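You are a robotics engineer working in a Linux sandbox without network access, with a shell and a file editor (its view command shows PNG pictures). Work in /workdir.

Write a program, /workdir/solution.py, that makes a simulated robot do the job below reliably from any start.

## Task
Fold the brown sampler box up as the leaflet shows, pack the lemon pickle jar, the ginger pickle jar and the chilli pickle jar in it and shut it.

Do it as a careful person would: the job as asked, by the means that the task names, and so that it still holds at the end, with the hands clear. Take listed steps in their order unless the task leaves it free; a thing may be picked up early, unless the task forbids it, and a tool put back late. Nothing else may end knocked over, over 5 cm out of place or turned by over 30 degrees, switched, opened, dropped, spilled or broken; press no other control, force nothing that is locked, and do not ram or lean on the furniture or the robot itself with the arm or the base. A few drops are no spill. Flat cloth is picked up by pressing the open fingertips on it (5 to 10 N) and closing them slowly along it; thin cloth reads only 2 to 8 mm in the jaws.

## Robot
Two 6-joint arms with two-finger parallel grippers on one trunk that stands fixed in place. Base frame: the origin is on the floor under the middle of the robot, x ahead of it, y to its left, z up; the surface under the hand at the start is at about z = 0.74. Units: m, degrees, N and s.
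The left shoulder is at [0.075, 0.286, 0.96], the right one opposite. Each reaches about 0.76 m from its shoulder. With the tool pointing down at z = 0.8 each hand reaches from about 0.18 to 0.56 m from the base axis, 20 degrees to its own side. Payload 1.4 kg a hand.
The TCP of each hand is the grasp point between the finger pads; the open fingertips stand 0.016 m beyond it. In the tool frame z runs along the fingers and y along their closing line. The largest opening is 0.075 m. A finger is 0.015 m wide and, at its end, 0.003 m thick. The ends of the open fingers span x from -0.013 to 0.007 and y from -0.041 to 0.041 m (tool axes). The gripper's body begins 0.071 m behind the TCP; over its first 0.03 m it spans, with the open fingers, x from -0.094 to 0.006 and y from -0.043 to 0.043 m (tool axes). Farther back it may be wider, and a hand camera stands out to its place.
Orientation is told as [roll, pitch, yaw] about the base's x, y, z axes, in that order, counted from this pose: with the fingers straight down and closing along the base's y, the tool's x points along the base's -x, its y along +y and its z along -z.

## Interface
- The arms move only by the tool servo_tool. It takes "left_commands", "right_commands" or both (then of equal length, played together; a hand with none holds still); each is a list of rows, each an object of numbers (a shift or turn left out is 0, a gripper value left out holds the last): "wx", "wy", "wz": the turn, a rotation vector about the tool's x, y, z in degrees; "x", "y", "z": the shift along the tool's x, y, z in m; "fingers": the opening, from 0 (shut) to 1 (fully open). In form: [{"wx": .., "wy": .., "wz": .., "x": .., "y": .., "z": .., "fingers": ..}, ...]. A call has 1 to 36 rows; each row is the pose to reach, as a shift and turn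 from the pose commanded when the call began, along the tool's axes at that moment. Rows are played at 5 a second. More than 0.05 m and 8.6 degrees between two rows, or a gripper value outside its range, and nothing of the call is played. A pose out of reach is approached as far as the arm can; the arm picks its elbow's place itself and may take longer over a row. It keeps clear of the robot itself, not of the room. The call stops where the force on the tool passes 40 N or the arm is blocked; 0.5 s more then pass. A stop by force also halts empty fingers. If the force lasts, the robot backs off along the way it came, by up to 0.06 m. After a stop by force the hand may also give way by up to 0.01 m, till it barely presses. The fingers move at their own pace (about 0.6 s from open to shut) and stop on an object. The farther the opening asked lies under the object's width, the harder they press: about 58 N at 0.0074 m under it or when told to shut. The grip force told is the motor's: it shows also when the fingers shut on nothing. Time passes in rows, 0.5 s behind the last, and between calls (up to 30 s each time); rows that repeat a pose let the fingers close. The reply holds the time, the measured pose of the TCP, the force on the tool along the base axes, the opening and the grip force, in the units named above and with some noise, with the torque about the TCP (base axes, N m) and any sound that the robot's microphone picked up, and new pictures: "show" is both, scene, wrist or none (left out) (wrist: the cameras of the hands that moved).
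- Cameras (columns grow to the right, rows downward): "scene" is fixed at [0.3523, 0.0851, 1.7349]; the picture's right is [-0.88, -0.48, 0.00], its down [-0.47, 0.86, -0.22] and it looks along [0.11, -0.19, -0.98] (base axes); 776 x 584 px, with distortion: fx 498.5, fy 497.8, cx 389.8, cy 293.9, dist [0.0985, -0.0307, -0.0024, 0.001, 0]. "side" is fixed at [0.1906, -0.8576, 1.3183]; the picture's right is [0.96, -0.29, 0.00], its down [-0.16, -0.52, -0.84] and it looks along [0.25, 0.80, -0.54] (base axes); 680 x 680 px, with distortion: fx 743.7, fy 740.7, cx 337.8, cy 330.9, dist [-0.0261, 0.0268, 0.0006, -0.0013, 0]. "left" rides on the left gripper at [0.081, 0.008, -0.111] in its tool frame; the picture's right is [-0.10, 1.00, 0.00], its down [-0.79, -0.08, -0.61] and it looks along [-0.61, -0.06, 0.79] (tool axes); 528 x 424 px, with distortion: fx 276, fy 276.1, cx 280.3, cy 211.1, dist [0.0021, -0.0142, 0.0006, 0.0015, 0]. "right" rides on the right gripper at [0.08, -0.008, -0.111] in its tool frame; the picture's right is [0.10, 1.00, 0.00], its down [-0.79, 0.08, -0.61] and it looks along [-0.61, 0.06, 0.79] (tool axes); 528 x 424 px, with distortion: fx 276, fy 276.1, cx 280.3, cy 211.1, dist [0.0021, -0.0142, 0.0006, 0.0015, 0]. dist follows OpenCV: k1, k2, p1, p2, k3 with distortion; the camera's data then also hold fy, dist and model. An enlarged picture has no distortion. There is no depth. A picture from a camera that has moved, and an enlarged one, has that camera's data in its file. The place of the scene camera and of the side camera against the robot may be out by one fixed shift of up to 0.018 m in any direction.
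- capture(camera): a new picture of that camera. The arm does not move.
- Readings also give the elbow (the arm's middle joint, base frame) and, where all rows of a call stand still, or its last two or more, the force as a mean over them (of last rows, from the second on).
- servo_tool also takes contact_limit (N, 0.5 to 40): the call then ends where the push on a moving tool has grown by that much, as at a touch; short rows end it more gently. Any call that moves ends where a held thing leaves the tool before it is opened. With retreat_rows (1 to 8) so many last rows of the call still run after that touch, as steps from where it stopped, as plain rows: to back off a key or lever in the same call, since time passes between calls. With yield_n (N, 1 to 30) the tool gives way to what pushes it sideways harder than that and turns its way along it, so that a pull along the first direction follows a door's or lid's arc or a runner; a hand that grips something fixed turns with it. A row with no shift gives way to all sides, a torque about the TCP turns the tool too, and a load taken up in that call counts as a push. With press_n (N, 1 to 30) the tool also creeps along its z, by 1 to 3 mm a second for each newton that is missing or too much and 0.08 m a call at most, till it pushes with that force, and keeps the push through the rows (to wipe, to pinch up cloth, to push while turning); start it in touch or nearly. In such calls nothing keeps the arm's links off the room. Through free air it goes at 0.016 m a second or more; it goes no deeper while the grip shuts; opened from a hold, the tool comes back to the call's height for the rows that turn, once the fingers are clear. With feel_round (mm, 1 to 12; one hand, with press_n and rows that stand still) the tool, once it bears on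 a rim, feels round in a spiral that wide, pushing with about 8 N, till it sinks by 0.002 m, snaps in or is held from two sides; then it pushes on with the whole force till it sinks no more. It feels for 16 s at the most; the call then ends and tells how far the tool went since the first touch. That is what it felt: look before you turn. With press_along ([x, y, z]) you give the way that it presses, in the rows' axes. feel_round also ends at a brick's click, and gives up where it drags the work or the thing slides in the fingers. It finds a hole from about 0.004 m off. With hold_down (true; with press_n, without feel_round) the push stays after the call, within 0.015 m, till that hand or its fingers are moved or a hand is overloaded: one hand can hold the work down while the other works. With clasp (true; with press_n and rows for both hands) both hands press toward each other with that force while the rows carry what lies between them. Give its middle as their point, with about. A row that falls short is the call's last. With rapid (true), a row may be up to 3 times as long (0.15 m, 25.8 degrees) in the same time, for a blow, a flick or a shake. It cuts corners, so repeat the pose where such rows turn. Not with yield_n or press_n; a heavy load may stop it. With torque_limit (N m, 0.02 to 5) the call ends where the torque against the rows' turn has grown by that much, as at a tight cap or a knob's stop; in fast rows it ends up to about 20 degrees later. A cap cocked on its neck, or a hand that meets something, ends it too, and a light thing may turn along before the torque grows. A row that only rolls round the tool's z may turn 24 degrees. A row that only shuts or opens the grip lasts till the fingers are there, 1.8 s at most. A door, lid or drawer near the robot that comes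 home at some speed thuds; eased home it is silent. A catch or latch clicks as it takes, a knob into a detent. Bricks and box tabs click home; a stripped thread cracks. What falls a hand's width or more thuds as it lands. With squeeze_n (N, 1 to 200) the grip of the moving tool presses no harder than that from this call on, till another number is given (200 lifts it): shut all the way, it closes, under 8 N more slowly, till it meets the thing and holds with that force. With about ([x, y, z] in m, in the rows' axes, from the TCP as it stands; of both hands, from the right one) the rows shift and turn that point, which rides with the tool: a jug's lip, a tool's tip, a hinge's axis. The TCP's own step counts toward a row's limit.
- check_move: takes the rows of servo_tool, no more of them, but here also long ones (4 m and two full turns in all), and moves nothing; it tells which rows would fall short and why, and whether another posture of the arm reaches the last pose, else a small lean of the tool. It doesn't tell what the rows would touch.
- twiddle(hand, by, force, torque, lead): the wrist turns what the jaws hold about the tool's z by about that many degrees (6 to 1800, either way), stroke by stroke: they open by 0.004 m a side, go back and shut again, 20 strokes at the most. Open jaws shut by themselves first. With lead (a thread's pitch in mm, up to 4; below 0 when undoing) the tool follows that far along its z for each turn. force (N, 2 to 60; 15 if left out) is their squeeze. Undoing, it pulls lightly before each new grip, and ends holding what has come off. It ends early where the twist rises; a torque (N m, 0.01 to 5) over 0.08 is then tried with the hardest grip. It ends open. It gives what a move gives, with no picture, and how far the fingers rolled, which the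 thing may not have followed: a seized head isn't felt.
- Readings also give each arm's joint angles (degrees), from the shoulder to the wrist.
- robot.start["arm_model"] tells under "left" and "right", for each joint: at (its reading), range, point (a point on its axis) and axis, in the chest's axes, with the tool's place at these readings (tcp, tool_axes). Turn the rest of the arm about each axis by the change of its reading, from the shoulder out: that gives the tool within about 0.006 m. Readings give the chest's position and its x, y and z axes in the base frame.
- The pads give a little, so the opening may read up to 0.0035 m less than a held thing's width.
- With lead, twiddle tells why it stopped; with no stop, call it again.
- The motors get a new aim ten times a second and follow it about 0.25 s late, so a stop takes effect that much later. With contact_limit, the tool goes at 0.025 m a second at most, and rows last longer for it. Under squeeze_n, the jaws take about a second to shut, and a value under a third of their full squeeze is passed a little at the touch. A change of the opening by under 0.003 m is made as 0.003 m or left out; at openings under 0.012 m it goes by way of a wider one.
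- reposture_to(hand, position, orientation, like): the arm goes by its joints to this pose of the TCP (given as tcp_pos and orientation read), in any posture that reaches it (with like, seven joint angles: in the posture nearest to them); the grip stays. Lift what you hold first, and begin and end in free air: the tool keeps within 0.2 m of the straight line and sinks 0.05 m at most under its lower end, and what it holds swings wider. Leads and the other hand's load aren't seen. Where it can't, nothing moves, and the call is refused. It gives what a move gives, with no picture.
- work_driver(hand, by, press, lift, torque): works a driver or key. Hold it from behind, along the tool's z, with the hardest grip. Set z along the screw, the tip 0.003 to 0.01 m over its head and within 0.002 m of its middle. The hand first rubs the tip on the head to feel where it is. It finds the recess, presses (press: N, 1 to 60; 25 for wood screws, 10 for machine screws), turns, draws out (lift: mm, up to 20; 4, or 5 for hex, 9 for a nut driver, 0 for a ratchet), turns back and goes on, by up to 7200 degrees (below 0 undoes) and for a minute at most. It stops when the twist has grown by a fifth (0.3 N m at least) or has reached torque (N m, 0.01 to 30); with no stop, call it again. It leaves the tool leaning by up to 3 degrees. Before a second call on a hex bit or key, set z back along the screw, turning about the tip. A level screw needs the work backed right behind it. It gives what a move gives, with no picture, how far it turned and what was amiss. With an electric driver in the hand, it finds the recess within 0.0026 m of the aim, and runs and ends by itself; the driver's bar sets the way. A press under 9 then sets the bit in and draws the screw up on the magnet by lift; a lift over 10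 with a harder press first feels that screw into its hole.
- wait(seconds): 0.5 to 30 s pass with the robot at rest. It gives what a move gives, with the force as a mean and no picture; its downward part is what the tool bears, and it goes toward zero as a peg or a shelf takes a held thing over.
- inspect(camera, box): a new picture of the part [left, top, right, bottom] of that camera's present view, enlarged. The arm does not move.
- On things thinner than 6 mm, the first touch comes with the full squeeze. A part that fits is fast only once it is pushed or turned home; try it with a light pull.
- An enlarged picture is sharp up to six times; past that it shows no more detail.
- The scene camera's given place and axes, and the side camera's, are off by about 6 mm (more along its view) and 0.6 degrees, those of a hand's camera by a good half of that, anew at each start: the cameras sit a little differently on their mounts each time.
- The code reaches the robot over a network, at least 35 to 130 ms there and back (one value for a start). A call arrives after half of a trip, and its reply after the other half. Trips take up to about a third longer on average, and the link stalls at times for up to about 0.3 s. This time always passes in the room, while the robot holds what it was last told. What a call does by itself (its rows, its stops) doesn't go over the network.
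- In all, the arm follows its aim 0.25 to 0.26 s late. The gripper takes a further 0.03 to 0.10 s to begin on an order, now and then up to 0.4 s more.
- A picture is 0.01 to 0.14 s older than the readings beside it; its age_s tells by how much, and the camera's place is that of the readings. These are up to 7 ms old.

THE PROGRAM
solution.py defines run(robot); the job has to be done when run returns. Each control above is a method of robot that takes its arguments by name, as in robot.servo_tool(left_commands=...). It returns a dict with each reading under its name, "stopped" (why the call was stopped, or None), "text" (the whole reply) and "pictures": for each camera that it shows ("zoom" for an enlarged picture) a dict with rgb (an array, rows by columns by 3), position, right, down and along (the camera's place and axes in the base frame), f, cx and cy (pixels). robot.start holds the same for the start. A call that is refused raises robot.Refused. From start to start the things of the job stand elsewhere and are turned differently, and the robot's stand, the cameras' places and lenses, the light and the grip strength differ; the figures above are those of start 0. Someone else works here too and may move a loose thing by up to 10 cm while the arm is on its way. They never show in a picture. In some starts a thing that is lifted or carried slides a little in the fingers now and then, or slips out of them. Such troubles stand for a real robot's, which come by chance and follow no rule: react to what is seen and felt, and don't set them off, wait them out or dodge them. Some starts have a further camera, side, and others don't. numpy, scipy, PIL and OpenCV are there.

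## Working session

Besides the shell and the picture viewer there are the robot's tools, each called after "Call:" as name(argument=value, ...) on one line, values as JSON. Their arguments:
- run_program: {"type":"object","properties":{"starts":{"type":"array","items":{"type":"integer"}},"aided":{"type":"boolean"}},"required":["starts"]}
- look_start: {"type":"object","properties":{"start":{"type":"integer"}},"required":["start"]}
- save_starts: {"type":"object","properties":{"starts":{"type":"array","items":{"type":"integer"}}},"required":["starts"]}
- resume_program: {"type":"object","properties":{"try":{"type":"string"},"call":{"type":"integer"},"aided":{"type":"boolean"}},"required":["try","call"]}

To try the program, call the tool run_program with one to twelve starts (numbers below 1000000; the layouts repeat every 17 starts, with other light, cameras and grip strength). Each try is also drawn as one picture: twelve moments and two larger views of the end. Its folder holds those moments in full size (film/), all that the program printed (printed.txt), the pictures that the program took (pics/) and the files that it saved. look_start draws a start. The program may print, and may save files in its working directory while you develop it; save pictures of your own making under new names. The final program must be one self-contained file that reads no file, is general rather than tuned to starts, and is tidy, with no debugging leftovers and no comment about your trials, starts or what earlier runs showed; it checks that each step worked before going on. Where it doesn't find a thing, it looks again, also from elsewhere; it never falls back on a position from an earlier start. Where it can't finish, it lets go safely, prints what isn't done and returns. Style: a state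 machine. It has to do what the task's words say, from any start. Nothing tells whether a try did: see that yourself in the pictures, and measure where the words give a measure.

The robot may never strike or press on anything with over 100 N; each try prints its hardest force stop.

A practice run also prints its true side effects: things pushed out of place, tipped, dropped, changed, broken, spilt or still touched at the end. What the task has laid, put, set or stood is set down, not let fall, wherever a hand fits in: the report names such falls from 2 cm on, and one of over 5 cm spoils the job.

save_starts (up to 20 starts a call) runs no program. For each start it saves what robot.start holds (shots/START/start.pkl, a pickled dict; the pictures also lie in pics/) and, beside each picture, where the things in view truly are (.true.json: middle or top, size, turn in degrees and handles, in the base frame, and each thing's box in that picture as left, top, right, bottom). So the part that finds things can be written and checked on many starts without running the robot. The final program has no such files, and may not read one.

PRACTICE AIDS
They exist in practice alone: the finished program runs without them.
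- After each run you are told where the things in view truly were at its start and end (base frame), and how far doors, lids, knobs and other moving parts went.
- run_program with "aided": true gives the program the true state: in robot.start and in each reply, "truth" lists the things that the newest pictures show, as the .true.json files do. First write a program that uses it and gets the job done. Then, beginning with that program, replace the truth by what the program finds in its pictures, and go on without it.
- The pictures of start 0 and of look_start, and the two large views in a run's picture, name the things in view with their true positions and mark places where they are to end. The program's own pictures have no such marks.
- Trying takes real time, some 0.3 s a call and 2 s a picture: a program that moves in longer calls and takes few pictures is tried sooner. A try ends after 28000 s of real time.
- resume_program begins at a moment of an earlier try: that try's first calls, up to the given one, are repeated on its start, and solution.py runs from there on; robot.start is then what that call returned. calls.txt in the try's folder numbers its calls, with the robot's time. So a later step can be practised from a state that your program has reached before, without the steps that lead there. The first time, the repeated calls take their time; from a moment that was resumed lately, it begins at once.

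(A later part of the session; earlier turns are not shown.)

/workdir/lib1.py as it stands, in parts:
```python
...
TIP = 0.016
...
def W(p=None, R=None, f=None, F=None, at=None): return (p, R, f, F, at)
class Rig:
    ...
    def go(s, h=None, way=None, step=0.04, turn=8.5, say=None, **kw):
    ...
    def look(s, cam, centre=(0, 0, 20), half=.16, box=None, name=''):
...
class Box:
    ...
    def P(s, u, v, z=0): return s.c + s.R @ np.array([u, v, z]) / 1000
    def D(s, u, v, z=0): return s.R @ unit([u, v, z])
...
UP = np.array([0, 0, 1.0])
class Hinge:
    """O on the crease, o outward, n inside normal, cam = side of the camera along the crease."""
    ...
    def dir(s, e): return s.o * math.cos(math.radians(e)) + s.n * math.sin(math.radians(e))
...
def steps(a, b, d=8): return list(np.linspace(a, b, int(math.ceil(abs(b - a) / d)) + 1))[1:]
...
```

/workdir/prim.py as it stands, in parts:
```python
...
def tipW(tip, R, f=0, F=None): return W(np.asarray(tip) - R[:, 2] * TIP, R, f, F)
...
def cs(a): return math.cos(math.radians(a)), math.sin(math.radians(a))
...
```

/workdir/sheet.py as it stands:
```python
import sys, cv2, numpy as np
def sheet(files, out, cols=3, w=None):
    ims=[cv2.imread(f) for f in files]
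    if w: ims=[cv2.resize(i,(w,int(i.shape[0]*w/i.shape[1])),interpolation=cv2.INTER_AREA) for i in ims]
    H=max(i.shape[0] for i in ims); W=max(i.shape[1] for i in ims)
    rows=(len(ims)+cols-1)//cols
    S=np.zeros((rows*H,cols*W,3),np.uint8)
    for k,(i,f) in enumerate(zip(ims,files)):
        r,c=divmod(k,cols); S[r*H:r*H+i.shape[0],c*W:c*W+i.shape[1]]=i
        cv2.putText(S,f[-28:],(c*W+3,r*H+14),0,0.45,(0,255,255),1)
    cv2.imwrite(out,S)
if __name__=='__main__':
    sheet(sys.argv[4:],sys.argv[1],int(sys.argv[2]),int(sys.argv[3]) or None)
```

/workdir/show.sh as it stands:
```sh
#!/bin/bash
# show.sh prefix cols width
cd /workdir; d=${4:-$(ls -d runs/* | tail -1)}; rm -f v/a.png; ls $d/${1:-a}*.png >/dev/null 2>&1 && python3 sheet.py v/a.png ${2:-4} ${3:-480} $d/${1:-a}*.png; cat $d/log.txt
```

Call:
resume_program(try="062_start0", call=285, aided=true)

```text
start 0: the program ran to its end; ended at 581 s after 50 calls; force stops 0; side effects: sampler front is still touched; sampler back is still touched; picture: runs/071_start0/film.png
truly, at the start (base frame, m): brown sampler box middle [0.341, -0.12, 0.741], turned 148.0 degrees; lemon pickle jar middle [0.472, 0.058, 0.76], turned 74.0 degrees; brown sampler box inside top [0.34, -0.122, 0.743], turned 148.0 degrees; ginger pickle jar middle [0.641, -0.131, 0.76], turned -167.0 degrees; chilli pickle jar middle [0.616, 0.123, 0.76], turned -70.0 degrees; brown sampler box back wall middle [0.282, -0.215, 0.741], turned to -0.0 degrees (shut 90.0, open 0.0); brown sampler box left back ear middle [0.372, -0.27, 0.741], turned to 0.0 degrees (shut 90.0, open 0.0); brown sampler box left side middle [0.431, -0.176, 0.741], turned to 0.0 degrees (shut 90.0, open 0.0); brown sampler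 box lid middle [0.226, -0.305, 0.741], turned to 0.0 degrees (shut 90.0, open 0.0); brown sampler box right back ear middle [0.192, -0.158, 0.741], turned to 0.0 degrees (shut 90.0, open 0.0); brown sampler box left lid wing middle [0.306, -0.358, 0.741], turned to 0.0 degrees (shut 90.0, open 0.0); brown sampler box right front ear middle [0.31, 0.031, 0.741], turned to -0.0 degrees (shut 90.0, open 0.0); brown sampler box right side middle [0.25, -0.064, 0.741], turned to 0.0 degrees (shut 90.0, open 0.0); brown sampler box front wall middle [0.399, -0.026, 0.741], turned to -0.0 degrees (shut 90.0, open 0.0); brown sampler box left front ear middle [0.49, -0.081, 0.741], turned to -0.0 degrees (shut 90.0, open 0.0); brown sampler box right lid wing middle [0.143, -0.257, 0.741], turned to 0.0 degrees (shut 90.0, open 0.0)
truly, at the end (base frame, m): brown sampler box middle [0.403, -0.043, 0.741], turned 170.0 degrees; brown sampler box inside top [0.403, -0.045, 0.743], turned 170.0 degrees; ginger pickle jar middle [0.432, -0.087, 0.763], turned 168.0 degrees; chilli pickle jar middle [0.363, -0.075, 0.763], turned -61.0 degrees; brown sampler box wall top middle [0.417, 0.038, 0.791], turned to 79.6 degrees (shut 90.0, open 0.0); brown sampler box front wall middle [0.417, 0.042, 0.766], turned to 90.5 degrees (shut 90.0, open 0.0); brown sampler box inner wall middle [0.416, 0.035, 0.767], turned to 99.4 degrees (shut 90.0, open 0.0); brown sampler box back wall middle [0.389, -0.129, 0.766], turned to 90.6 degrees (shut 90.0, open 0.0); brown sampler box left front ear middle [0.469, 0.03, 0.767], turned to 90.6 degrees (shut 90.0, open 0.0); brown sampler box lid middle [0.4, -0.059, 0.831], turned to 59.3 degrees (shut 90.0, open 0.0); brown sampler box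 left back ear middle [0.443, -0.133, 0.767], turned to 94.0 degrees (shut 90.0, open 0.0); brown sampler box lid flap middle [0.415, 0.027, 0.86], turned to 67.3 degrees (shut 90.0, open 0.0); brown sampler box right back ear middle [0.337, -0.115, 0.765], turned to 93.5 degrees (shut 90.0, open 0.0); brown sampler box left lid wing middle [0.478, -0.059, 0.817], turned to 92.4 degrees (shut 90.0, open 0.0); brown sampler box right lid wing middle [0.327, -0.034, 0.817], turned to 91.7 degrees (shut 90.0, open 0.0); brown sampler box left side middle [0.484, -0.057, 0.766], turned to 88.8 degrees (shut 90.0, open 0.0)
truly, parts that move: brown sampler box back wall turns from 90 (shut) to 0 (open) degrees: -0 at the start, -1.2 to 90.6 on the way, 90.6 at the end; brown sampler box left back ear turns from 90 (shut) to 0 (open) degrees: 0 at the start, 0 to 96.2 on the way, 94 at the end; brown sampler box left side turns from 90 (shut) to 0 (open) degrees: 0 at the start, 0 to 88.8 on the way, 88.8 at the end; brown sampler box lid turns from 90 (shut) to 0 (open) degrees: 0 at the start, 0 to 73.4 on the way, 59.3 at the end; brown sampler box right back ear turns from 90 (shut) to 0 (open) degrees: 0 at the start, 0 to 93.5 on the way, 93.5 at the end; brown sampler box left lid wing turns from 90 (shut) to 0 (open) degrees: 0 at the start, 0 to 92.5 on the way, 92.4 at the end; brown sampler box right front ear turns from 90 (shut) to 0 (open) degrees: -0 at the start, -0 to 90.3 on the way, 90.3 at the end; brown sampler box right side turns from 90 (shut) to 0 (open) degrees: 0 at the start, 0 to 91.1 on the way, 91 at the end
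```

```bash
cd /workdir; ./show.sh a 5 380 | cut -c1-170
```

```text
resumed 0.0002 /workdir/runs/062_start0/rec.pkl
shut    t490.4 r tip(-124 67 144) z(0.00 0.03 -1.00) F(0 3 2) T(-0.1 0.1 0.1) w8.3 g11
  >> 0  Lbe=94 Lside=89 Rbe=91 Rfe=90 Rside=91 Rwing=163 flap=-8 front=90 inner=98 lid=63 top=81 box 427 -39 741 72 0
off     t492.4 r tip(-105 124 252) z(0.02 0.00 -1.00) F(-1 -0 -2) T(0.0 -0.1 0.0) w44.6 g0
  >> 1  back=32 flap=-0 lid=59
carry   t508.2 l tip(74 51 18) z(0.03 -0.19 -0.98) F(0 -7 1) T(0.2 -0.1 -0.1) w8.6 g58
  >> 2  Rwing=92 inner=100 box 404 -39 742 79 0
   lid [33. 58.] 2
pinch   t512.2 r tip(-197 24 192) z(0.35 -0.42 -0.84) F(0 -3 2) T(-0.1 0.0 0.2) w2.0 g58
  >> 3  Lfe=90 flap=68 lid=36 box 404 -41 742 80 0
at jar  t528.8 r tip(-42 -256 15) z(0.23 -0.45 -0.86) F(-5 9 1) T(-0.0 -0.0 0.1) w74.9 g0
grip    t530.2 r tip(-42 -256 15) z(0.23 -0.45 -0.86) F(-3 5 1) T(-0.1 -0.0 0.0) w42.9 g58
set     t536.2 r tip(-34 -39 17) z(0.00 -0.50 -0.87) F(1 -1 1) T(0.0 -0.0 0.0) w42.9 g58
at jar  t543.7 l tip(197 -183 12) z(-0.06 -0.41 -0.91) F(-1 6 1) T(-0.3 -0.2 0.0) w74.6 g0
grip    t545.2 l tip(197 -186 12) z(-0.06 -0.42 -0.90) F(0 1 0) T(0.0 -0.0 0.0) w42.9 g58
set     t551.4 l tip(-34 27 17) z(0.00 -0.43 -0.90) F(2 4 6) T(0.0 -0.1 0.0) w42.9 g58
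at jar  t558.3 l tip(249 -77 11) z(-0.01 -0.18 -0.98) F(0 1 2) T(0.1 -0.1 0.0) w74.9 g0
grip    t559.8 l tip(248 -77 11) z(-0.01 -0.18 -0.98) F(-1 -2 3) T(-0.1 -0.0 0.0) w42.6 g58
set     t565.6 l tip(32 -2 16) z(-0.00 -0.18 -0.98) F(0 1 5) T(-0.0 -0.1 -0.0) w42.6 g58
  >> 4  Lwing=92
low     t575.7 r tip(-105 1 63) z(0.96 0.00 -0.27) F(0 -1 -4) T(-0.0 -0.0 -0.0) w74.9 g0
  >> 5  Lbe=96 back=43 lid=73 top=80
-104    t577.1 l tip(86 -0 44) z(-0.65 -0.00 -0.76) F(3 -0 -0) T(0.0 -0.1 -0.0) w0.0 g41
-104    t577.1 r tip(-92 -1 67) z(0.96 -0.00 -0.29) F(-2 -2 -3) T(-0.0 0.1 0.0) w74.9 g2
  >> 6  Lbe=94 back=61 lid=62 box 403 -43 741 80 0
-88     t579.0 l tip(85 -0 45) z(-0.65 -0.00 -0.76) F(6 -0 0) T(-0.0 -0.1 -0.0) w0.0 g42
-88     t579.0 r tip(-75 -0 70) z(0.96 -0.00 -0.28) F(-8 -1 2) T(0.0 0.3 0.1) w74.9 g0
  >> 7  Rbe=93 back=91 lid=59
36      t580.6 r tip(-61 -2 65) z(0.81 -0.00 -0.59) F(-6 -0 -1) T(-0.1 0.2 0.0) w74.9 g1
  >> 8  
```

View /workdir/v/a.png

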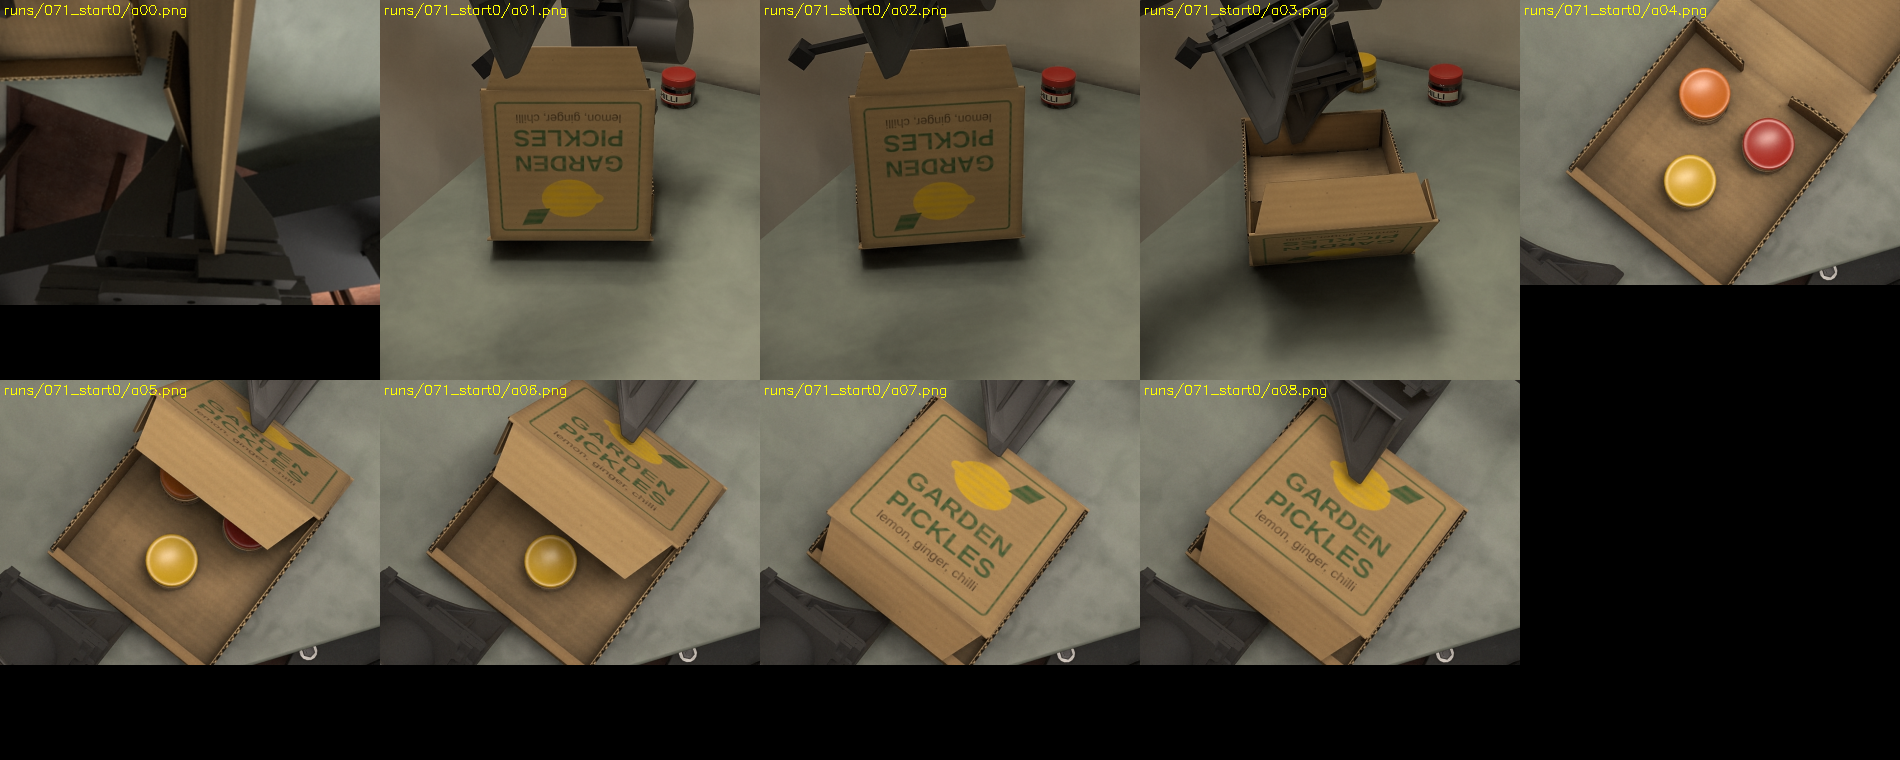

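```bash
cd /workdir
tail -2 runs/071_start0/calls.txt
cat > e29.py <<'E'
def main(robot):
    g=Rig(robot,0); B=g.B; h='right'
    tv=lambda n='': g.look('scene',(0,0,50),half=.12,name=n)
    def Lt(u,z,e=50,F=None,v=0): return tipW(B.P(u,v,z),Hinge(B.P(86.5,0,1.5),B.D(1,0),UP,B.D(0,1)).R(e),0,F)
    V=0; F=Hinge(B.P(-86.5,V,1.5),B.D(-1,0),UP,B.D(0,1))
    def lo(tip,e,w,Fo=None):
        R=F.R(e); return W(tip+F.dir(e+90)*w/2000-R[:,2]*TIP,R,w/1000,Fo,tip)
    def T(u,z,e=16,w=75,M=0): return lo(B.P(u,V,z),e,w,B.D(1,0,-.3)*M if M else None)
    g.go(left=[Lt(92,44),Lt(100,44),Lt(115,44)],right=[T(-92,34,30),T(-100,34,30),T(-112,34,30)],say='free'); robot.wait(seconds=4); tv('free')
    g.go(h,[T(-100,34,30),T(-92,34,30),T(-89,34,30)],say='stop'); tv(); B=g.B
    th=180-g.ang['back wall']-g.ang['lid']; a=g.ang['lid flap']
    def fl(th,a,out=0,M=0,r=25,e=40):
        c,s=cs(th); E=np.array([-86.5+163*c,50.4+163*s]); c,s=cs(th-a); p=E+np.array([c,s])*r+np.array([-s,c])*(1.5+out)
        return Lt(p[0],p[1],e,-B.D(1,0,.15)*M if M else None)
    g.go('left',[Lt(130,60),Lt(125,110,40),fl(th,a,15),fl(th,a,2)],say='by'); g.look('left')
    g.go('left',[fl(th,x,0,4*(x-a)/35) for x in steps(a,108,8)],say='in'); g.look('left')
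    g.go('left',[fl(x,108-(th-x)*.25,0,4) for x in steps(th,12,4)],say='down'); g.look('left')
    g.go('left',[Lt(100,66,40),Lt(105,110,60),Lt(62,110,70)],say='off'); g.look('left')
    g.go('left',[Lt(62,z,70) for z in (90,80,70,62,56,53)]+[Lt(62,53,70,-UP*8)]*2,say='press'); g.look('left')
    g.go(left=[Lt(62,80,70),Lt(130,130,70)],right=[T(-100,36,30),T(-140,50,30)]); tv(); robot.wait(seconds=25); tv(); g.look('side',(0,0,40))
E
cat lib1.py prim.py e29.py > solution.py
```

```text
334 580.6 s servo_tool
335 580.8 s inspect
```

Call:
resume_program(try="071_start0", call=334, aided=true)

```text
start 0: the program ran to its end; ended at 628 s after 21 calls; force stops 0; side effects: none; picture: runs/072_start0/film.png
truly, at the start (base frame, m): brown sampler box middle [0.341, -0.12, 0.741], turned 148.0 degrees; lemon pickle jar middle [0.472, 0.058, 0.76], turned 74.0 degrees; brown sampler box inside top [0.34, -0.122, 0.743], turned 148.0 degrees; ginger pickle jar middle [0.641, -0.131, 0.76], turned -167.0 degrees; chilli pickle jar middle [0.616, 0.123, 0.76], turned -70.0 degrees; brown sampler box back wall middle [0.282, -0.215, 0.741], turned to -0.0 degrees (shut 90.0, open 0.0); brown sampler box left back ear middle [0.372, -0.27, 0.741], turned to 0.0 degrees (shut 90.0, open 0.0); brown sampler box left side middle [0.431, -0.176, 0.741], turned to 0.0 degrees (shut 90.0, open 0.0); brown sampler box lid middle [0.226, -0.305, 0.741], turned to 0.0 degrees (shut 90.0, open 0.0); brown sampler box right back ear middle [0.192, -0.158, 0.741], turned to 0.0 degrees (shut 90.0, open 0.0); brown sampler box left lid wing middle [0.306, -0.358, 0.741], turned to 0.0 degrees (shut 90.0, open 0.0); brown sampler box right front ear middle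 [0.31, 0.031, 0.741], turned to -0.0 degrees (shut 90.0, open 0.0); brown sampler box right side middle [0.25, -0.064, 0.741], turned to 0.0 degrees (shut 90.0, open 0.0); brown sampler box front wall middle [0.399, -0.026, 0.741], turned to -0.0 degrees (shut 90.0, open 0.0); brown sampler box left front ear middle [0.49, -0.081, 0.741], turned to -0.0 degrees (shut 90.0, open 0.0); brown sampler box right lid wing middle [0.143, -0.257, 0.741], turned to 0.0 degrees (shut 90.0, open 0.0)
truly, at the end (base frame, m): brown sampler box middle [0.407, -0.023, 0.741], turned 171.0 degrees; lemon pickle jar middle [0.41, 0.006, 0.763], turned 93.0 degrees; brown sampler box inside top [0.406, -0.025, 0.743], turned 171.0 degrees; ginger pickle jar middle [0.435, -0.067, 0.763], turned 168.0 degrees; chilli pickle jar middle [0.367, -0.055, 0.763], turned -61.0 degrees; brown sampler box lid middle [0.391, -0.118, 0.856], turned to 58.9 degrees (shut 90.0, open 0.0); brown sampler box back wall middle [0.39, -0.125, 0.76], turned to 48.0 degrees (shut 90.0, open 0.0); brown sampler box left lid wing middle [0.47, -0.111, 0.854], turned to 91.8 degrees (shut 90.0, open 0.0); brown sampler box left back ear middle [0.447, -0.113, 0.767], turned to 91.4 degrees (shut 90.0, open 0.0); brown sampler box right back ear middle [0.341, -0.096, 0.766], turned to 91.6 degrees (shut 90.0, open 0.0); brown sampler box right lid wing middle [0.319, -0.087, 0.854], turned to 91.7 degrees (shut 90.0, open 0.0); brown sampler box wall top middle [0.42, 0.059, 0.791], turned to 79.5 degrees (shut 90.0, open 0.0); brown sampler box front wall middle [0.42, 0.063, 0.766], turned to 89.5 degrees (shut 90.0, open 0.0); brown sampler box inner wall middle [0.419, 0.056, 0.768], turned to 99.6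 degrees (shut 90.0, open 0.0); brown sampler box lid flap middle [0.398, -0.075, 0.936], turned to 67.9 degrees (shut 90.0, open 0.0); brown sampler box right front ear middle [0.368, 0.067, 0.766], turned to 89.6 degrees (shut 90.0, open 0.0)
truly, parts that move: brown sampler box back wall turns from 90 (shut) to 0 (open) degrees: -0 at the start, -1.2 to 90.6 on the way, 48 at the end; brown sampler box left back ear turns from 90 (shut) to 0 (open) degrees: 0 at the start, 0 to 96.2 on the way, 91.4 at the end; brown sampler box left side turns from 90 (shut) to 0 (open) degrees: 0 at the start, 0 to 88.8 on the way, 88.7 at the end; brown sampler box lid turns from 90 (shut) to 0 (open) degrees: 0 at the start, 0 to 73.4 on the way, 58.9 at the end; brown sampler box right back ear turns from 90 (shut) to 0 (open) degrees: 0 at the start, 0 to 93.5 on the way, 91.6 at the end; brown sampler box left lid wing turns from 90 (shut) to 0 (open) degrees: 0 at the start, 0 to 92.5 on the way, 91.8 at the end; brown sampler box right front ear turns from 90 (shut) to 0 (open) degrees: -0 at the start, -0 to 90.3 on the way, 89.6 at the end; brown sampler box right side turns from 90 (shut) to 0 (open) degrees: 0 at the start, 0 to 91.1 on the way, 90.9 at the end
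```

```bash
cd /workdir; ./show.sh a 5 380 | cut -c1-170
```

```text
resumed 0.0002 /workdir/runs/071_start0/rec.pkl
free    t582.2 l tip(115 1 42) z(-0.64 -0.01 -0.77) F(-0 -3 -3) T(0.0 -0.0 0.0) w0.0 g42
free    t582.2 r tip(-92 0 67) z(0.87 -0.00 -0.50) F(1 1 -1) T(-0.0 0.0 -0.0) w74.9 g0
  >> 0 free Lbe=88 Lfe=90 Lwing=92 Rbe=92 Rfe=90 Rwing=92 back=66 front=90 inner=100 lid=58 top=80 box 403 -43 741 80 0
stop    t588.2 r tip(-69 1 68) z(0.87 0.00 -0.50) F(-3 4 3) T(-0.0 -0.0 0.0) w74.9 g0
  >> 1  Lbe=90 box 406 -24 741 81 0
by      t590.7 l tip(32 0 182) z(-0.76 -0.01 -0.65) F(0 0 2) T(0.0 -0.0 0.0) w0.0 g41
  >> 2  Lside=89 Rside=91 flap=67
in      t592.8 l tip(18 1 168) z(-0.78 0.00 -0.62) F(2 1 1) T(0.0 -0.0 0.0) w0.0 g42
  >> 3  back=67 flap=76
down    t595.9 l tip(71 1 62) z(-0.78 0.00 -0.63) F(-0 5 2) T(0.0 -0.0 -0.0) w0.0 g41
  >> 4  
off     t597.9 l tip(62 1 109) z(-0.34 -0.01 -0.94) F(3 6 0) T(-0.0 0.1 -0.0) w0.0 g42
  >> 5  flap=68
press   t600.3 l tip(70 -2 44) z(-0.30 -0.02 -0.96) F(0 3 1) T(0.0 0.0 0.0) w0.0 g42
  >> 6  
  >> 7  Lbe=91 back=48
  >> 8  
  >> 9  
```

View /workdir/v/a.png

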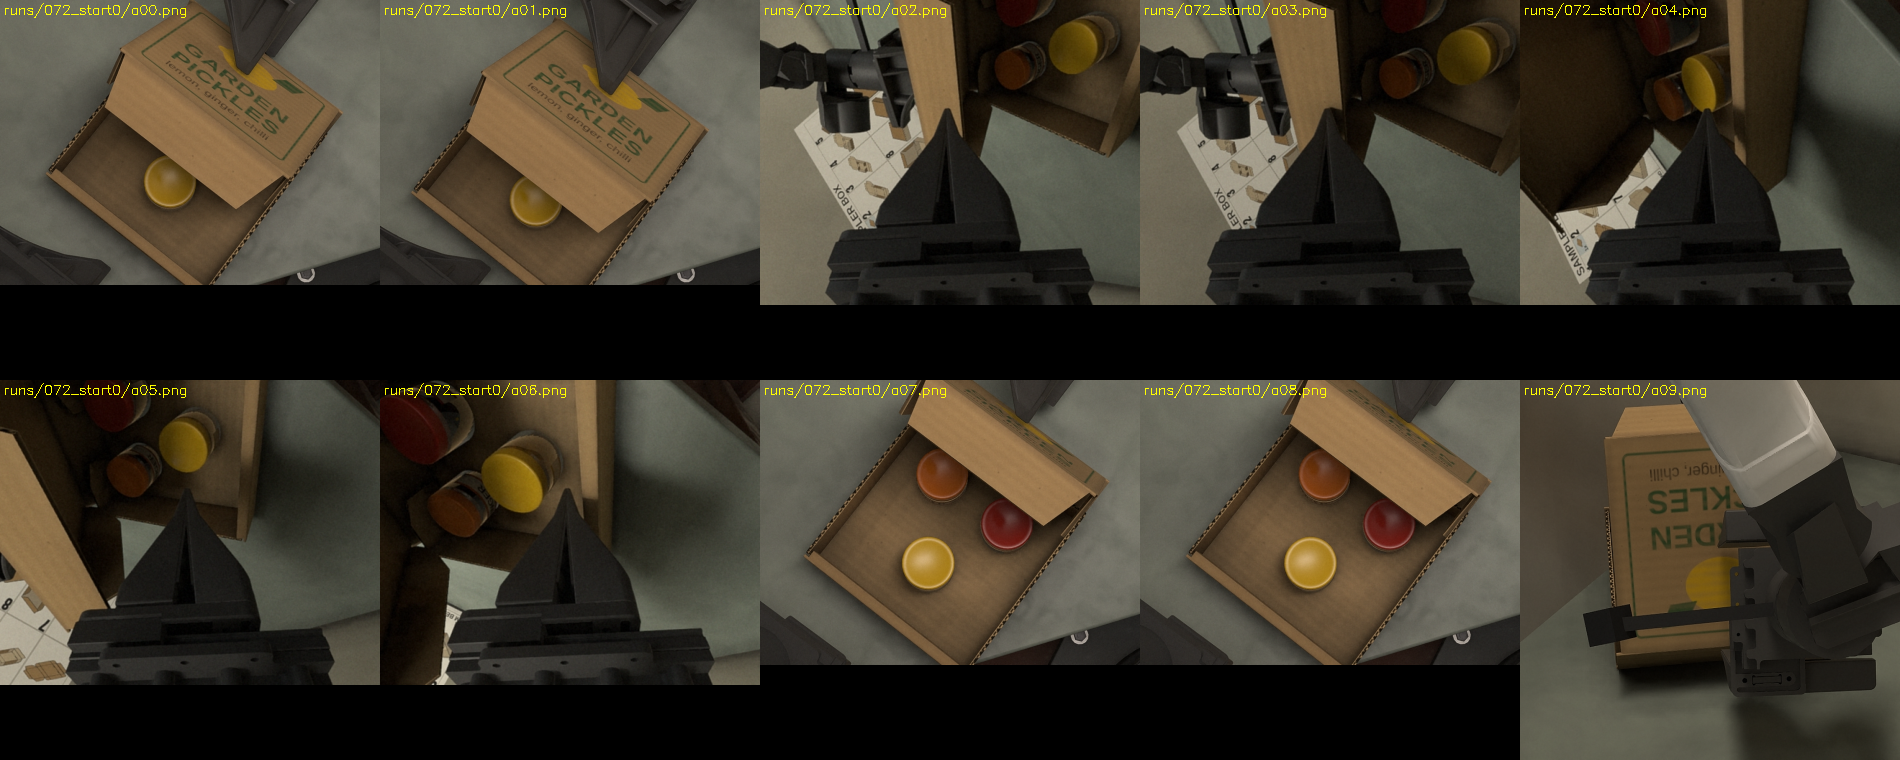

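```bash
cd /workdir
cat > e29.py <<'E'
def main(robot):
    g=Rig(robot,0); B=g.B; h='right'
    tv=lambda n='': g.look('scene',(0,0,50),half=.12,name=n)
    def Lt(u,z,e=50,F=None,v=0): return tipW(B.P(u,v,z),Hinge(B.P(86.5,0,1.5),B.D(1,0),UP,B.D(0,1)).R(e),0,F)
    V=0; F=Hinge(B.P(-86.5,V,1.5),B.D(-1,0),UP,B.D(0,1))
    def lo(tip,e,w,Fo=None):
        R=F.R(e); return W(tip+F.dir(e+90)*w/2000-R[:,2]*TIP,R,w/1000,Fo,tip)
    def T(u,z,e=16,w=75,M=0): return lo(B.P(u,V,z),e,w,B.D(1,0,-.3)*M if M else None)
    g.go(h,[T(-88,34,x,75,6) for x in steps(36,56,5)],say='56'); tv()
    g.go('left',[Lt(92,44),Lt(100,44),Lt(125,44)],say='free'); tv('free'); B=g.B
    th=180-g.ang['back wall']-g.ang['lid']; a=g.ang['lid flap']
    if th>32: return
    def fl(th,a,out=0,M=0,r=25,e=40):
        c,s=cs(th); E=np.array([-86.5+163*c,50.4+163*s]); c,s=cs(th-a); p=E+np.array([c,s])*r+np.array([-s,c])*(1.5+out)
        return Lt(p[0],p[1],e,-B.D(1,0,.15)*M if M else None)
    g.go('left',[Lt(130,60),Lt(125,100,40),fl(th,a,15),fl(th,a,2)],say='by'); g.look('left')
    g.go('left',[fl(th,x,0,4*(x-a)/35) for x in steps(a,108,8)],say='in'); g.look('left')
    g.go('left',[fl(x,108-(th-x)*.25,0,4) for x in steps(th,12,4)],say='down'); g.look('left')
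    g.go(h,[T(-88,34,x,75,6) for x in steps(56,68,4)],say='68'); tv()
    g.go('left',[Lt(100,66,40),Lt(105,110,60),Lt(62,110,70)],say='off'); g.look('left')
    g.go('left',[Lt(62,z,70) for z in (90,80,70,62,56,53)]+[Lt(62,53,70,-UP*8)]*2,say='press'); g.look('left')
    g.go(left=[Lt(62,80,70),Lt(130,130,70)],right=[T(-100,45,66),T(-140,80,60)]); tv(); robot.wait(seconds=25); tv(); g.look('side',(0,0,40))
E
cat lib1.py prim.py e29.py > solution.py
```

```text
(no output)
```

Call:
resume_program(try="071_start0", call=334, aided=true)

```text
start 0: the program ran to its end; ended at 623 s after 22 calls; force stops 0; side effects: none; picture: runs/073_start0/film.png
truly, at the start (base frame, m): brown sampler box middle [0.341, -0.12, 0.741], turned 148.0 degrees; lemon pickle jar middle [0.472, 0.058, 0.76], turned 74.0 degrees; brown sampler box inside top [0.34, -0.122, 0.743], turned 148.0 degrees; ginger pickle jar middle [0.641, -0.131, 0.76], turned -167.0 degrees; chilli pickle jar middle [0.616, 0.123, 0.76], turned -70.0 degrees; brown sampler box back wall middle [0.282, -0.215, 0.741], turned to -0.0 degrees (shut 90.0, open 0.0); brown sampler box left back ear middle [0.372, -0.27, 0.741], turned to 0.0 degrees (shut 90.0, open 0.0); brown sampler box left side middle [0.431, -0.176, 0.741], turned to 0.0 degrees (shut 90.0, open 0.0); brown sampler box lid middle [0.226, -0.305, 0.741], turned to 0.0 degrees (shut 90.0, open 0.0); brown sampler box right back ear middle [0.192, -0.158, 0.741], turned to 0.0 degrees (shut 90.0, open 0.0); brown sampler box left lid wing middle [0.306, -0.358, 0.741], turned to 0.0 degrees (shut 90.0, open 0.0); brown sampler box right front ear middle [0.31, 0.031, 0.741], turned to -0.0 degrees (shut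 90.0, open 0.0); brown sampler box right side middle [0.25, -0.064, 0.741], turned to 0.0 degrees (shut 90.0, open 0.0); brown sampler box front wall middle [0.399, -0.026, 0.741], turned to -0.0 degrees (shut 90.0, open 0.0); brown sampler box left front ear middle [0.49, -0.081, 0.741], turned to -0.0 degrees (shut 90.0, open 0.0); brown sampler box right lid wing middle [0.143, -0.257, 0.741], turned to 0.0 degrees (shut 90.0, open 0.0)
truly, at the end (base frame, m): brown sampler box middle [0.407, -0.024, 0.741], turned 171.0 degrees; lemon pickle jar middle [0.41, 0.003, 0.763], turned 93.0 degrees; brown sampler box inside top [0.407, -0.026, 0.743], turned 171.0 degrees; ginger pickle jar middle [0.435, -0.069, 0.763], turned 168.0 degrees; chilli pickle jar middle [0.367, -0.057, 0.763], turned -61.0 degrees; brown sampler box back wall middle [0.393, -0.11, 0.766], turned to 87.5 degrees (shut 90.0, open 0.0); brown sampler box wall top middle [0.42, 0.059, 0.791], turned to 79.5 degrees (shut 90.0, open 0.0); brown sampler box right back ear middle [0.341, -0.098, 0.766], turned to 89.5 degrees (shut 90.0, open 0.0); brown sampler box left back ear middle [0.447, -0.115, 0.766], turned to 89.7 degrees (shut 90.0, open 0.0); brown sampler box front wall middle [0.421, 0.062, 0.766], turned to 89.5 degrees (shut 90.0, open 0.0); brown sampler box inner wall middle [0.419, 0.055, 0.768], turned to 99.5 degrees (shut 90.0, open 0.0); brown sampler box lid flap middle [0.419, 0.05, 0.766], turned to 85.6 degrees (shut 90.0, open 0.0); brown sampler box right front ear middle [0.369, 0.067, 0.766], turned to 89.6 degrees (shut 90.0, open 0.0); brown sampler box lid middle [0.406, -0.031, 0.788], turned to 94.1 degrees (shut 90.0, open 0.0); brown sampler box right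 lid wing middle [0.33, -0.016, 0.769], turned to 91.0 degrees (shut 90.0, open 0.0); brown sampler box left lid wing middle [0.482, -0.04, 0.769], turned to 91.2 degrees (shut 90.0, open 0.0)
truly, parts that move: brown sampler box back wall turns from 90 (shut) to 0 (open) degrees: -0 at the start, -0 to 90.6 on the way, 87.5 at the end; brown sampler box left back ear turns from 90 (shut) to 0 (open) degrees: 0 at the start, 0 to 94 on the way, 89.7 at the end; brown sampler box left side turns from 90 (shut) to 0 (open) degrees: 0 at the start, 0 to 88.8 on the way, 88.7 at the end; brown sampler box lid turns from 90 (shut) to 0 (open) degrees: 0 at the start, 0 to 94.1 on the way, 94.1 at the end; brown sampler box right back ear turns from 90 (shut) to 0 (open) degrees: 0 at the start, 0 to 93.5 on the way, 89.5 at the end; brown sampler box left lid wing turns from 90 (shut) to 0 (open) degrees: 0 at the start, 0 to 92.4 on the way, 91.2 at the end; brown sampler box right front ear turns from 90 (shut) to 0 (open) degrees: -0 at the start, -0 to 89.6 on the way, 89.6 at the end; brown sampler box right side turns from 90 (shut) to 0 (open) degrees: 0 at the start, 0 to 90.9 on the way, 90.9 at the end
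```

```bash
cd /workdir; ./show.sh a 5 380 | cut -c1-170
```

```text
resumed 0.0002 /workdir/runs/071_start0/rec.pkl
56      t582.4 r tip(-53 -3 57) z(0.58 -0.01 -0.82) F(-5 3 -1) T(-0.1 0.0 0.1) w74.9 g1
  >> 0  Lbe=94 Lfe=91 Lside=89 Lwing=92 Rbe=94 Rwing=92 back=91 flap=67 front=90 inner=99 lid=69 top=80 box 403 -44 741 80 0
free    t583.8 l tip(126 0 42) z(-0.64 -0.01 -0.77) F(-0 -5 -3) T(-0.0 0.1 0.0) w0.0 g41
  >> 1 free Rbe=92 back=87 box 404 -36 741 80 0
by      t585.6 l tip(84 1 102) z(-0.76 -0.01 -0.65) F(-0 1 1) T(0.0 0.0 -0.0) w0.0 g41
  >> 2  back=85 lid=70 box 404 -33 741 81 0
in      t587.8 l tip(61 -1 92) z(-0.77 0.01 -0.63) F(2 -6 -1) T(-0.0 -0.1 -0.0) w0.0 g41
  >> 3  Lbe=89 Rbe=91 flap=107
down    t589.2 l tip(66 -1 62) z(-0.78 0.01 -0.63) F(2 4 2) T(0.0 0.0 0.0) w0.0 g41
  >> 4  Lwing=91 Rbe=89 flap=108 lid=80
68      t590.6 r tip(-45 -3 54) z(0.42 -0.02 -0.91) F(-5 3 2) T(0.0 -0.1 0.0) w74.9 g0
  >> 5  back=86 flap=122 lid=81 box 406 -28 741 81 0
off     t592.8 l tip(54 0 110) z(-0.34 -0.00 -0.94) F(2 7 -0) T(-0.0 0.0 -0.1) w0.0 g42
  >> 6  flap=91 box 407 -24 741 81 0
press   t595.3 l tip(56 -1 46) z(-0.31 -0.01 -0.95) F(0 0 2) T(0.0 0.0 0.0) w0.0 g41
  >> 7  Lbe=91 Rside=91 back=88 flap=86 lid=94
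  >> 8  Lbe=90
  >> 9  
  >> 10  Rfe=90
```

View /workdir/v/a.png

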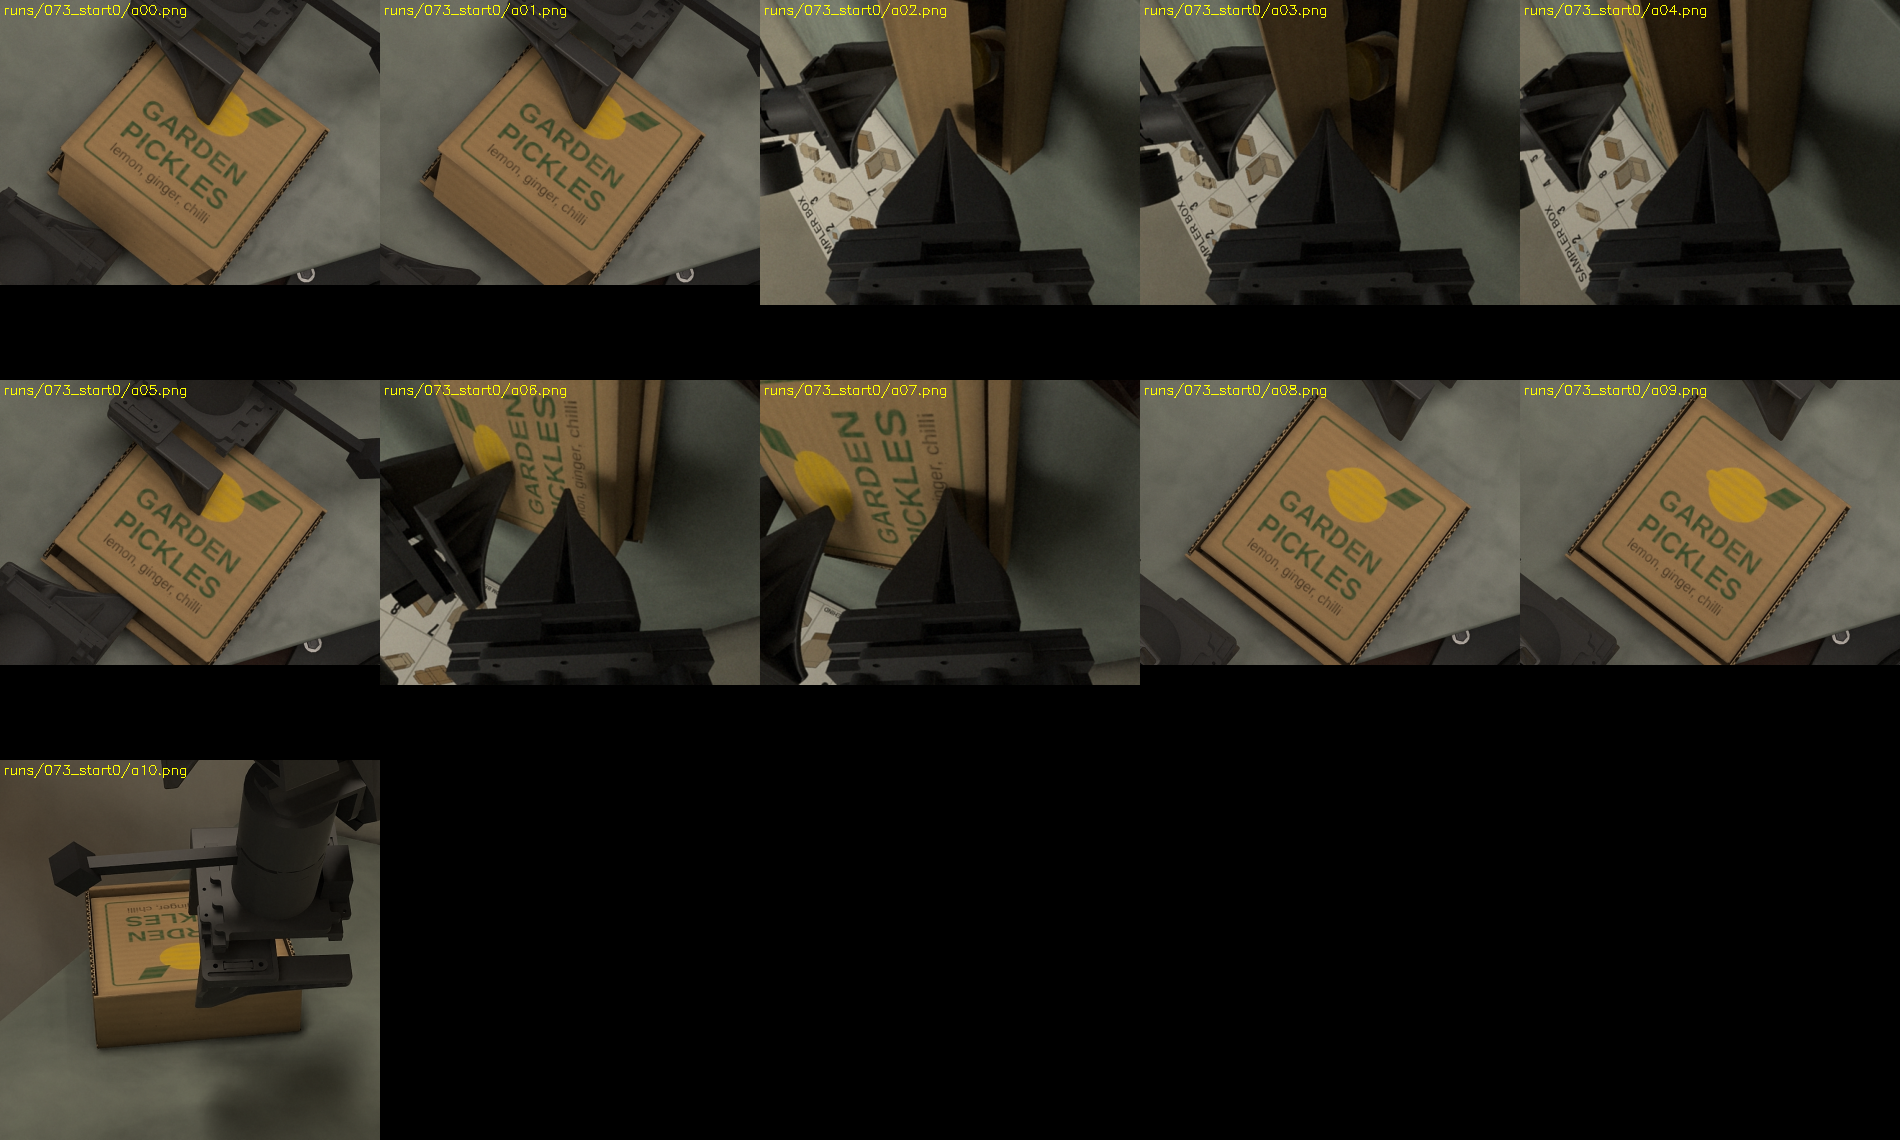

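```bash
cd /workdir
cp e29.py good_close.py; cp e28.py good_jars.py
for n in 024 025 026 027 028 029 030; do d=runs/${n}_start0; echo "== $n: $(tail -1 $d/calls.txt)"; done
for n in 024 030 ; do echo "=========== $n"; sed -n '/^def main/,$p' runs/${n}_start0/solution.py; done; cat runs/030_start0/log.txt | cut -c1-140 | head -60
```

```text
== 024: 103 218.3 s inspect
== 025: 104 221.2 s servo_tool
== 026: 113 237.3 s servo_tool
== 027: 127 264.1 s servo_tool
== 028: 136 279.7 s servo_tool
== 029: 148 304.2 s servo_tool
== 030: 164 329.8 s servo_tool
=========== 024
def main(robot):
    g=Rig(robot,0); B=g.B; h='right'
    H=Hinge(B.P(0,-81.5,1.5),B.D(0,-1),UP,B.D(-1,0))
    g.go(h,[H.arc(95,40,r=80)])
    H=Hinge(B.P(10,81.5,1.5),B.D(0,1),UP,B.D(-1,0))
    g.go(h,[H.inner(H.pt(-15,80),87,70)])
    if claw(g,h,H,49.5,look=True): bend(g,h,H,88,138,90,30,pitch=10)
=========== 030
def main(robot):
    g=Rig(robot,0); B=g.B
    g.go('left',[tipW(B.P(135,-60,90),yawR(-35,18))])
    ear(g,'left',1,-1,yawR(-35,18),lean=13,r=45,e0=-5,top=145); g.look('left')
    g.look('side',half=.25); g.look('scene',half=.25)
    h='left'; H=Hinge(B.P(142.5,-10,1.5),B.D(1,0),UP,B.D(0,1))
    print([margin(g,h,[H.inner(H.pt(0),e,45)]) for e in (87,120,145)])
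    ok=claw(g,h,H,49,look=True,stages=2); g.look('side',(120,0,20))
resumed 0.0005 /workdir/runs/029_start0/rec.pkl
ear margin 46
by ear  t305.6 l tip(128 -114 19) z(-0.14 -0.27 -0.95) F(0 2 1) T(0.1 -0.0 0.0) w0.0 g40
ear     t310.9 l tip(50 -62 36) z(-0.17 -0.31 -0.93) F(2 4 1) T(-0.0 -0.0 -0.0) w0.0 g40
  >> 0 ear bent {'Lbe': 82.3, 'Lfe': 145.9, 'Lside': 70.6, 'Rbe': 73.7, 'Rfe': 81.8, 'inner wall': 1.3} box [0.386, -0.089, 0.741] 173.0 til
off     t313.1 l tip(104 -58 94) z(-0.14 -0.27 -0.95) F(-0 0 -0) T(-0.0 -0.0 0.0) w0.0 g40
  >> 1  {'Lbe': 82.3, 'Lfe': 78.6, 'Lside': 70.5, 'Rbe': 73.7, 'Rfe': 81.8, 'inner wall': 1.3} box [0.386, -0.089, 0.741] 173.0 tilt 0
  >> 2  {'Lbe': 82.3, 'Lfe': 78.6, 'Lside': 70.5, 'Rbe': 73.7, 'Rfe': 81.8, 'inner wall': 1.3} box [0.386, -0.089, 0.741] 173.0 tilt 0
  >> 3  {'Lbe': 82.3, 'Lfe': 78.6, 'Lside': 70.5, 'Rbe': 73.7, 'Rfe': 81.8, 'inner wall': 1.3} box [0.386, -0.089, 0.741] 173.0 tilt 0
[41, 2, -99]
press   t316.6 l tip(168 -11 -0) z(-0.03 -0.00 -1.00) F(-1 2 19) T(-0.0 -0.6 -0.0) w73.3 g0
   cp 33 19 87.0
   cp 31 19 88.0
   cp 4 20 89.0
close   t319.7 l tip(166 -11 -2) z(-0.03 -0.01 -1.00) F(-1 -1 25) T(0.2 -0.4 0.0) w53.1 g2
squeeze t326.4 l tip(167 -9 -2) z(-0.02 0.00 -1.00) F(5 4 25) T(-0.1 0.8 0.0) w45.5 g22
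   ! ["left hand out of reach, approached as far as the arm can: row 8 (row 8: the arm can't take that pose from this posture; short by 0.01
lift    t329.8 l tip(171 -3 22) z(0.56 0.01 -0.83) F(5 6 2) T(0.0 -0.0 -0.0) w34.0 g0
MOVE FELL SHORT
```

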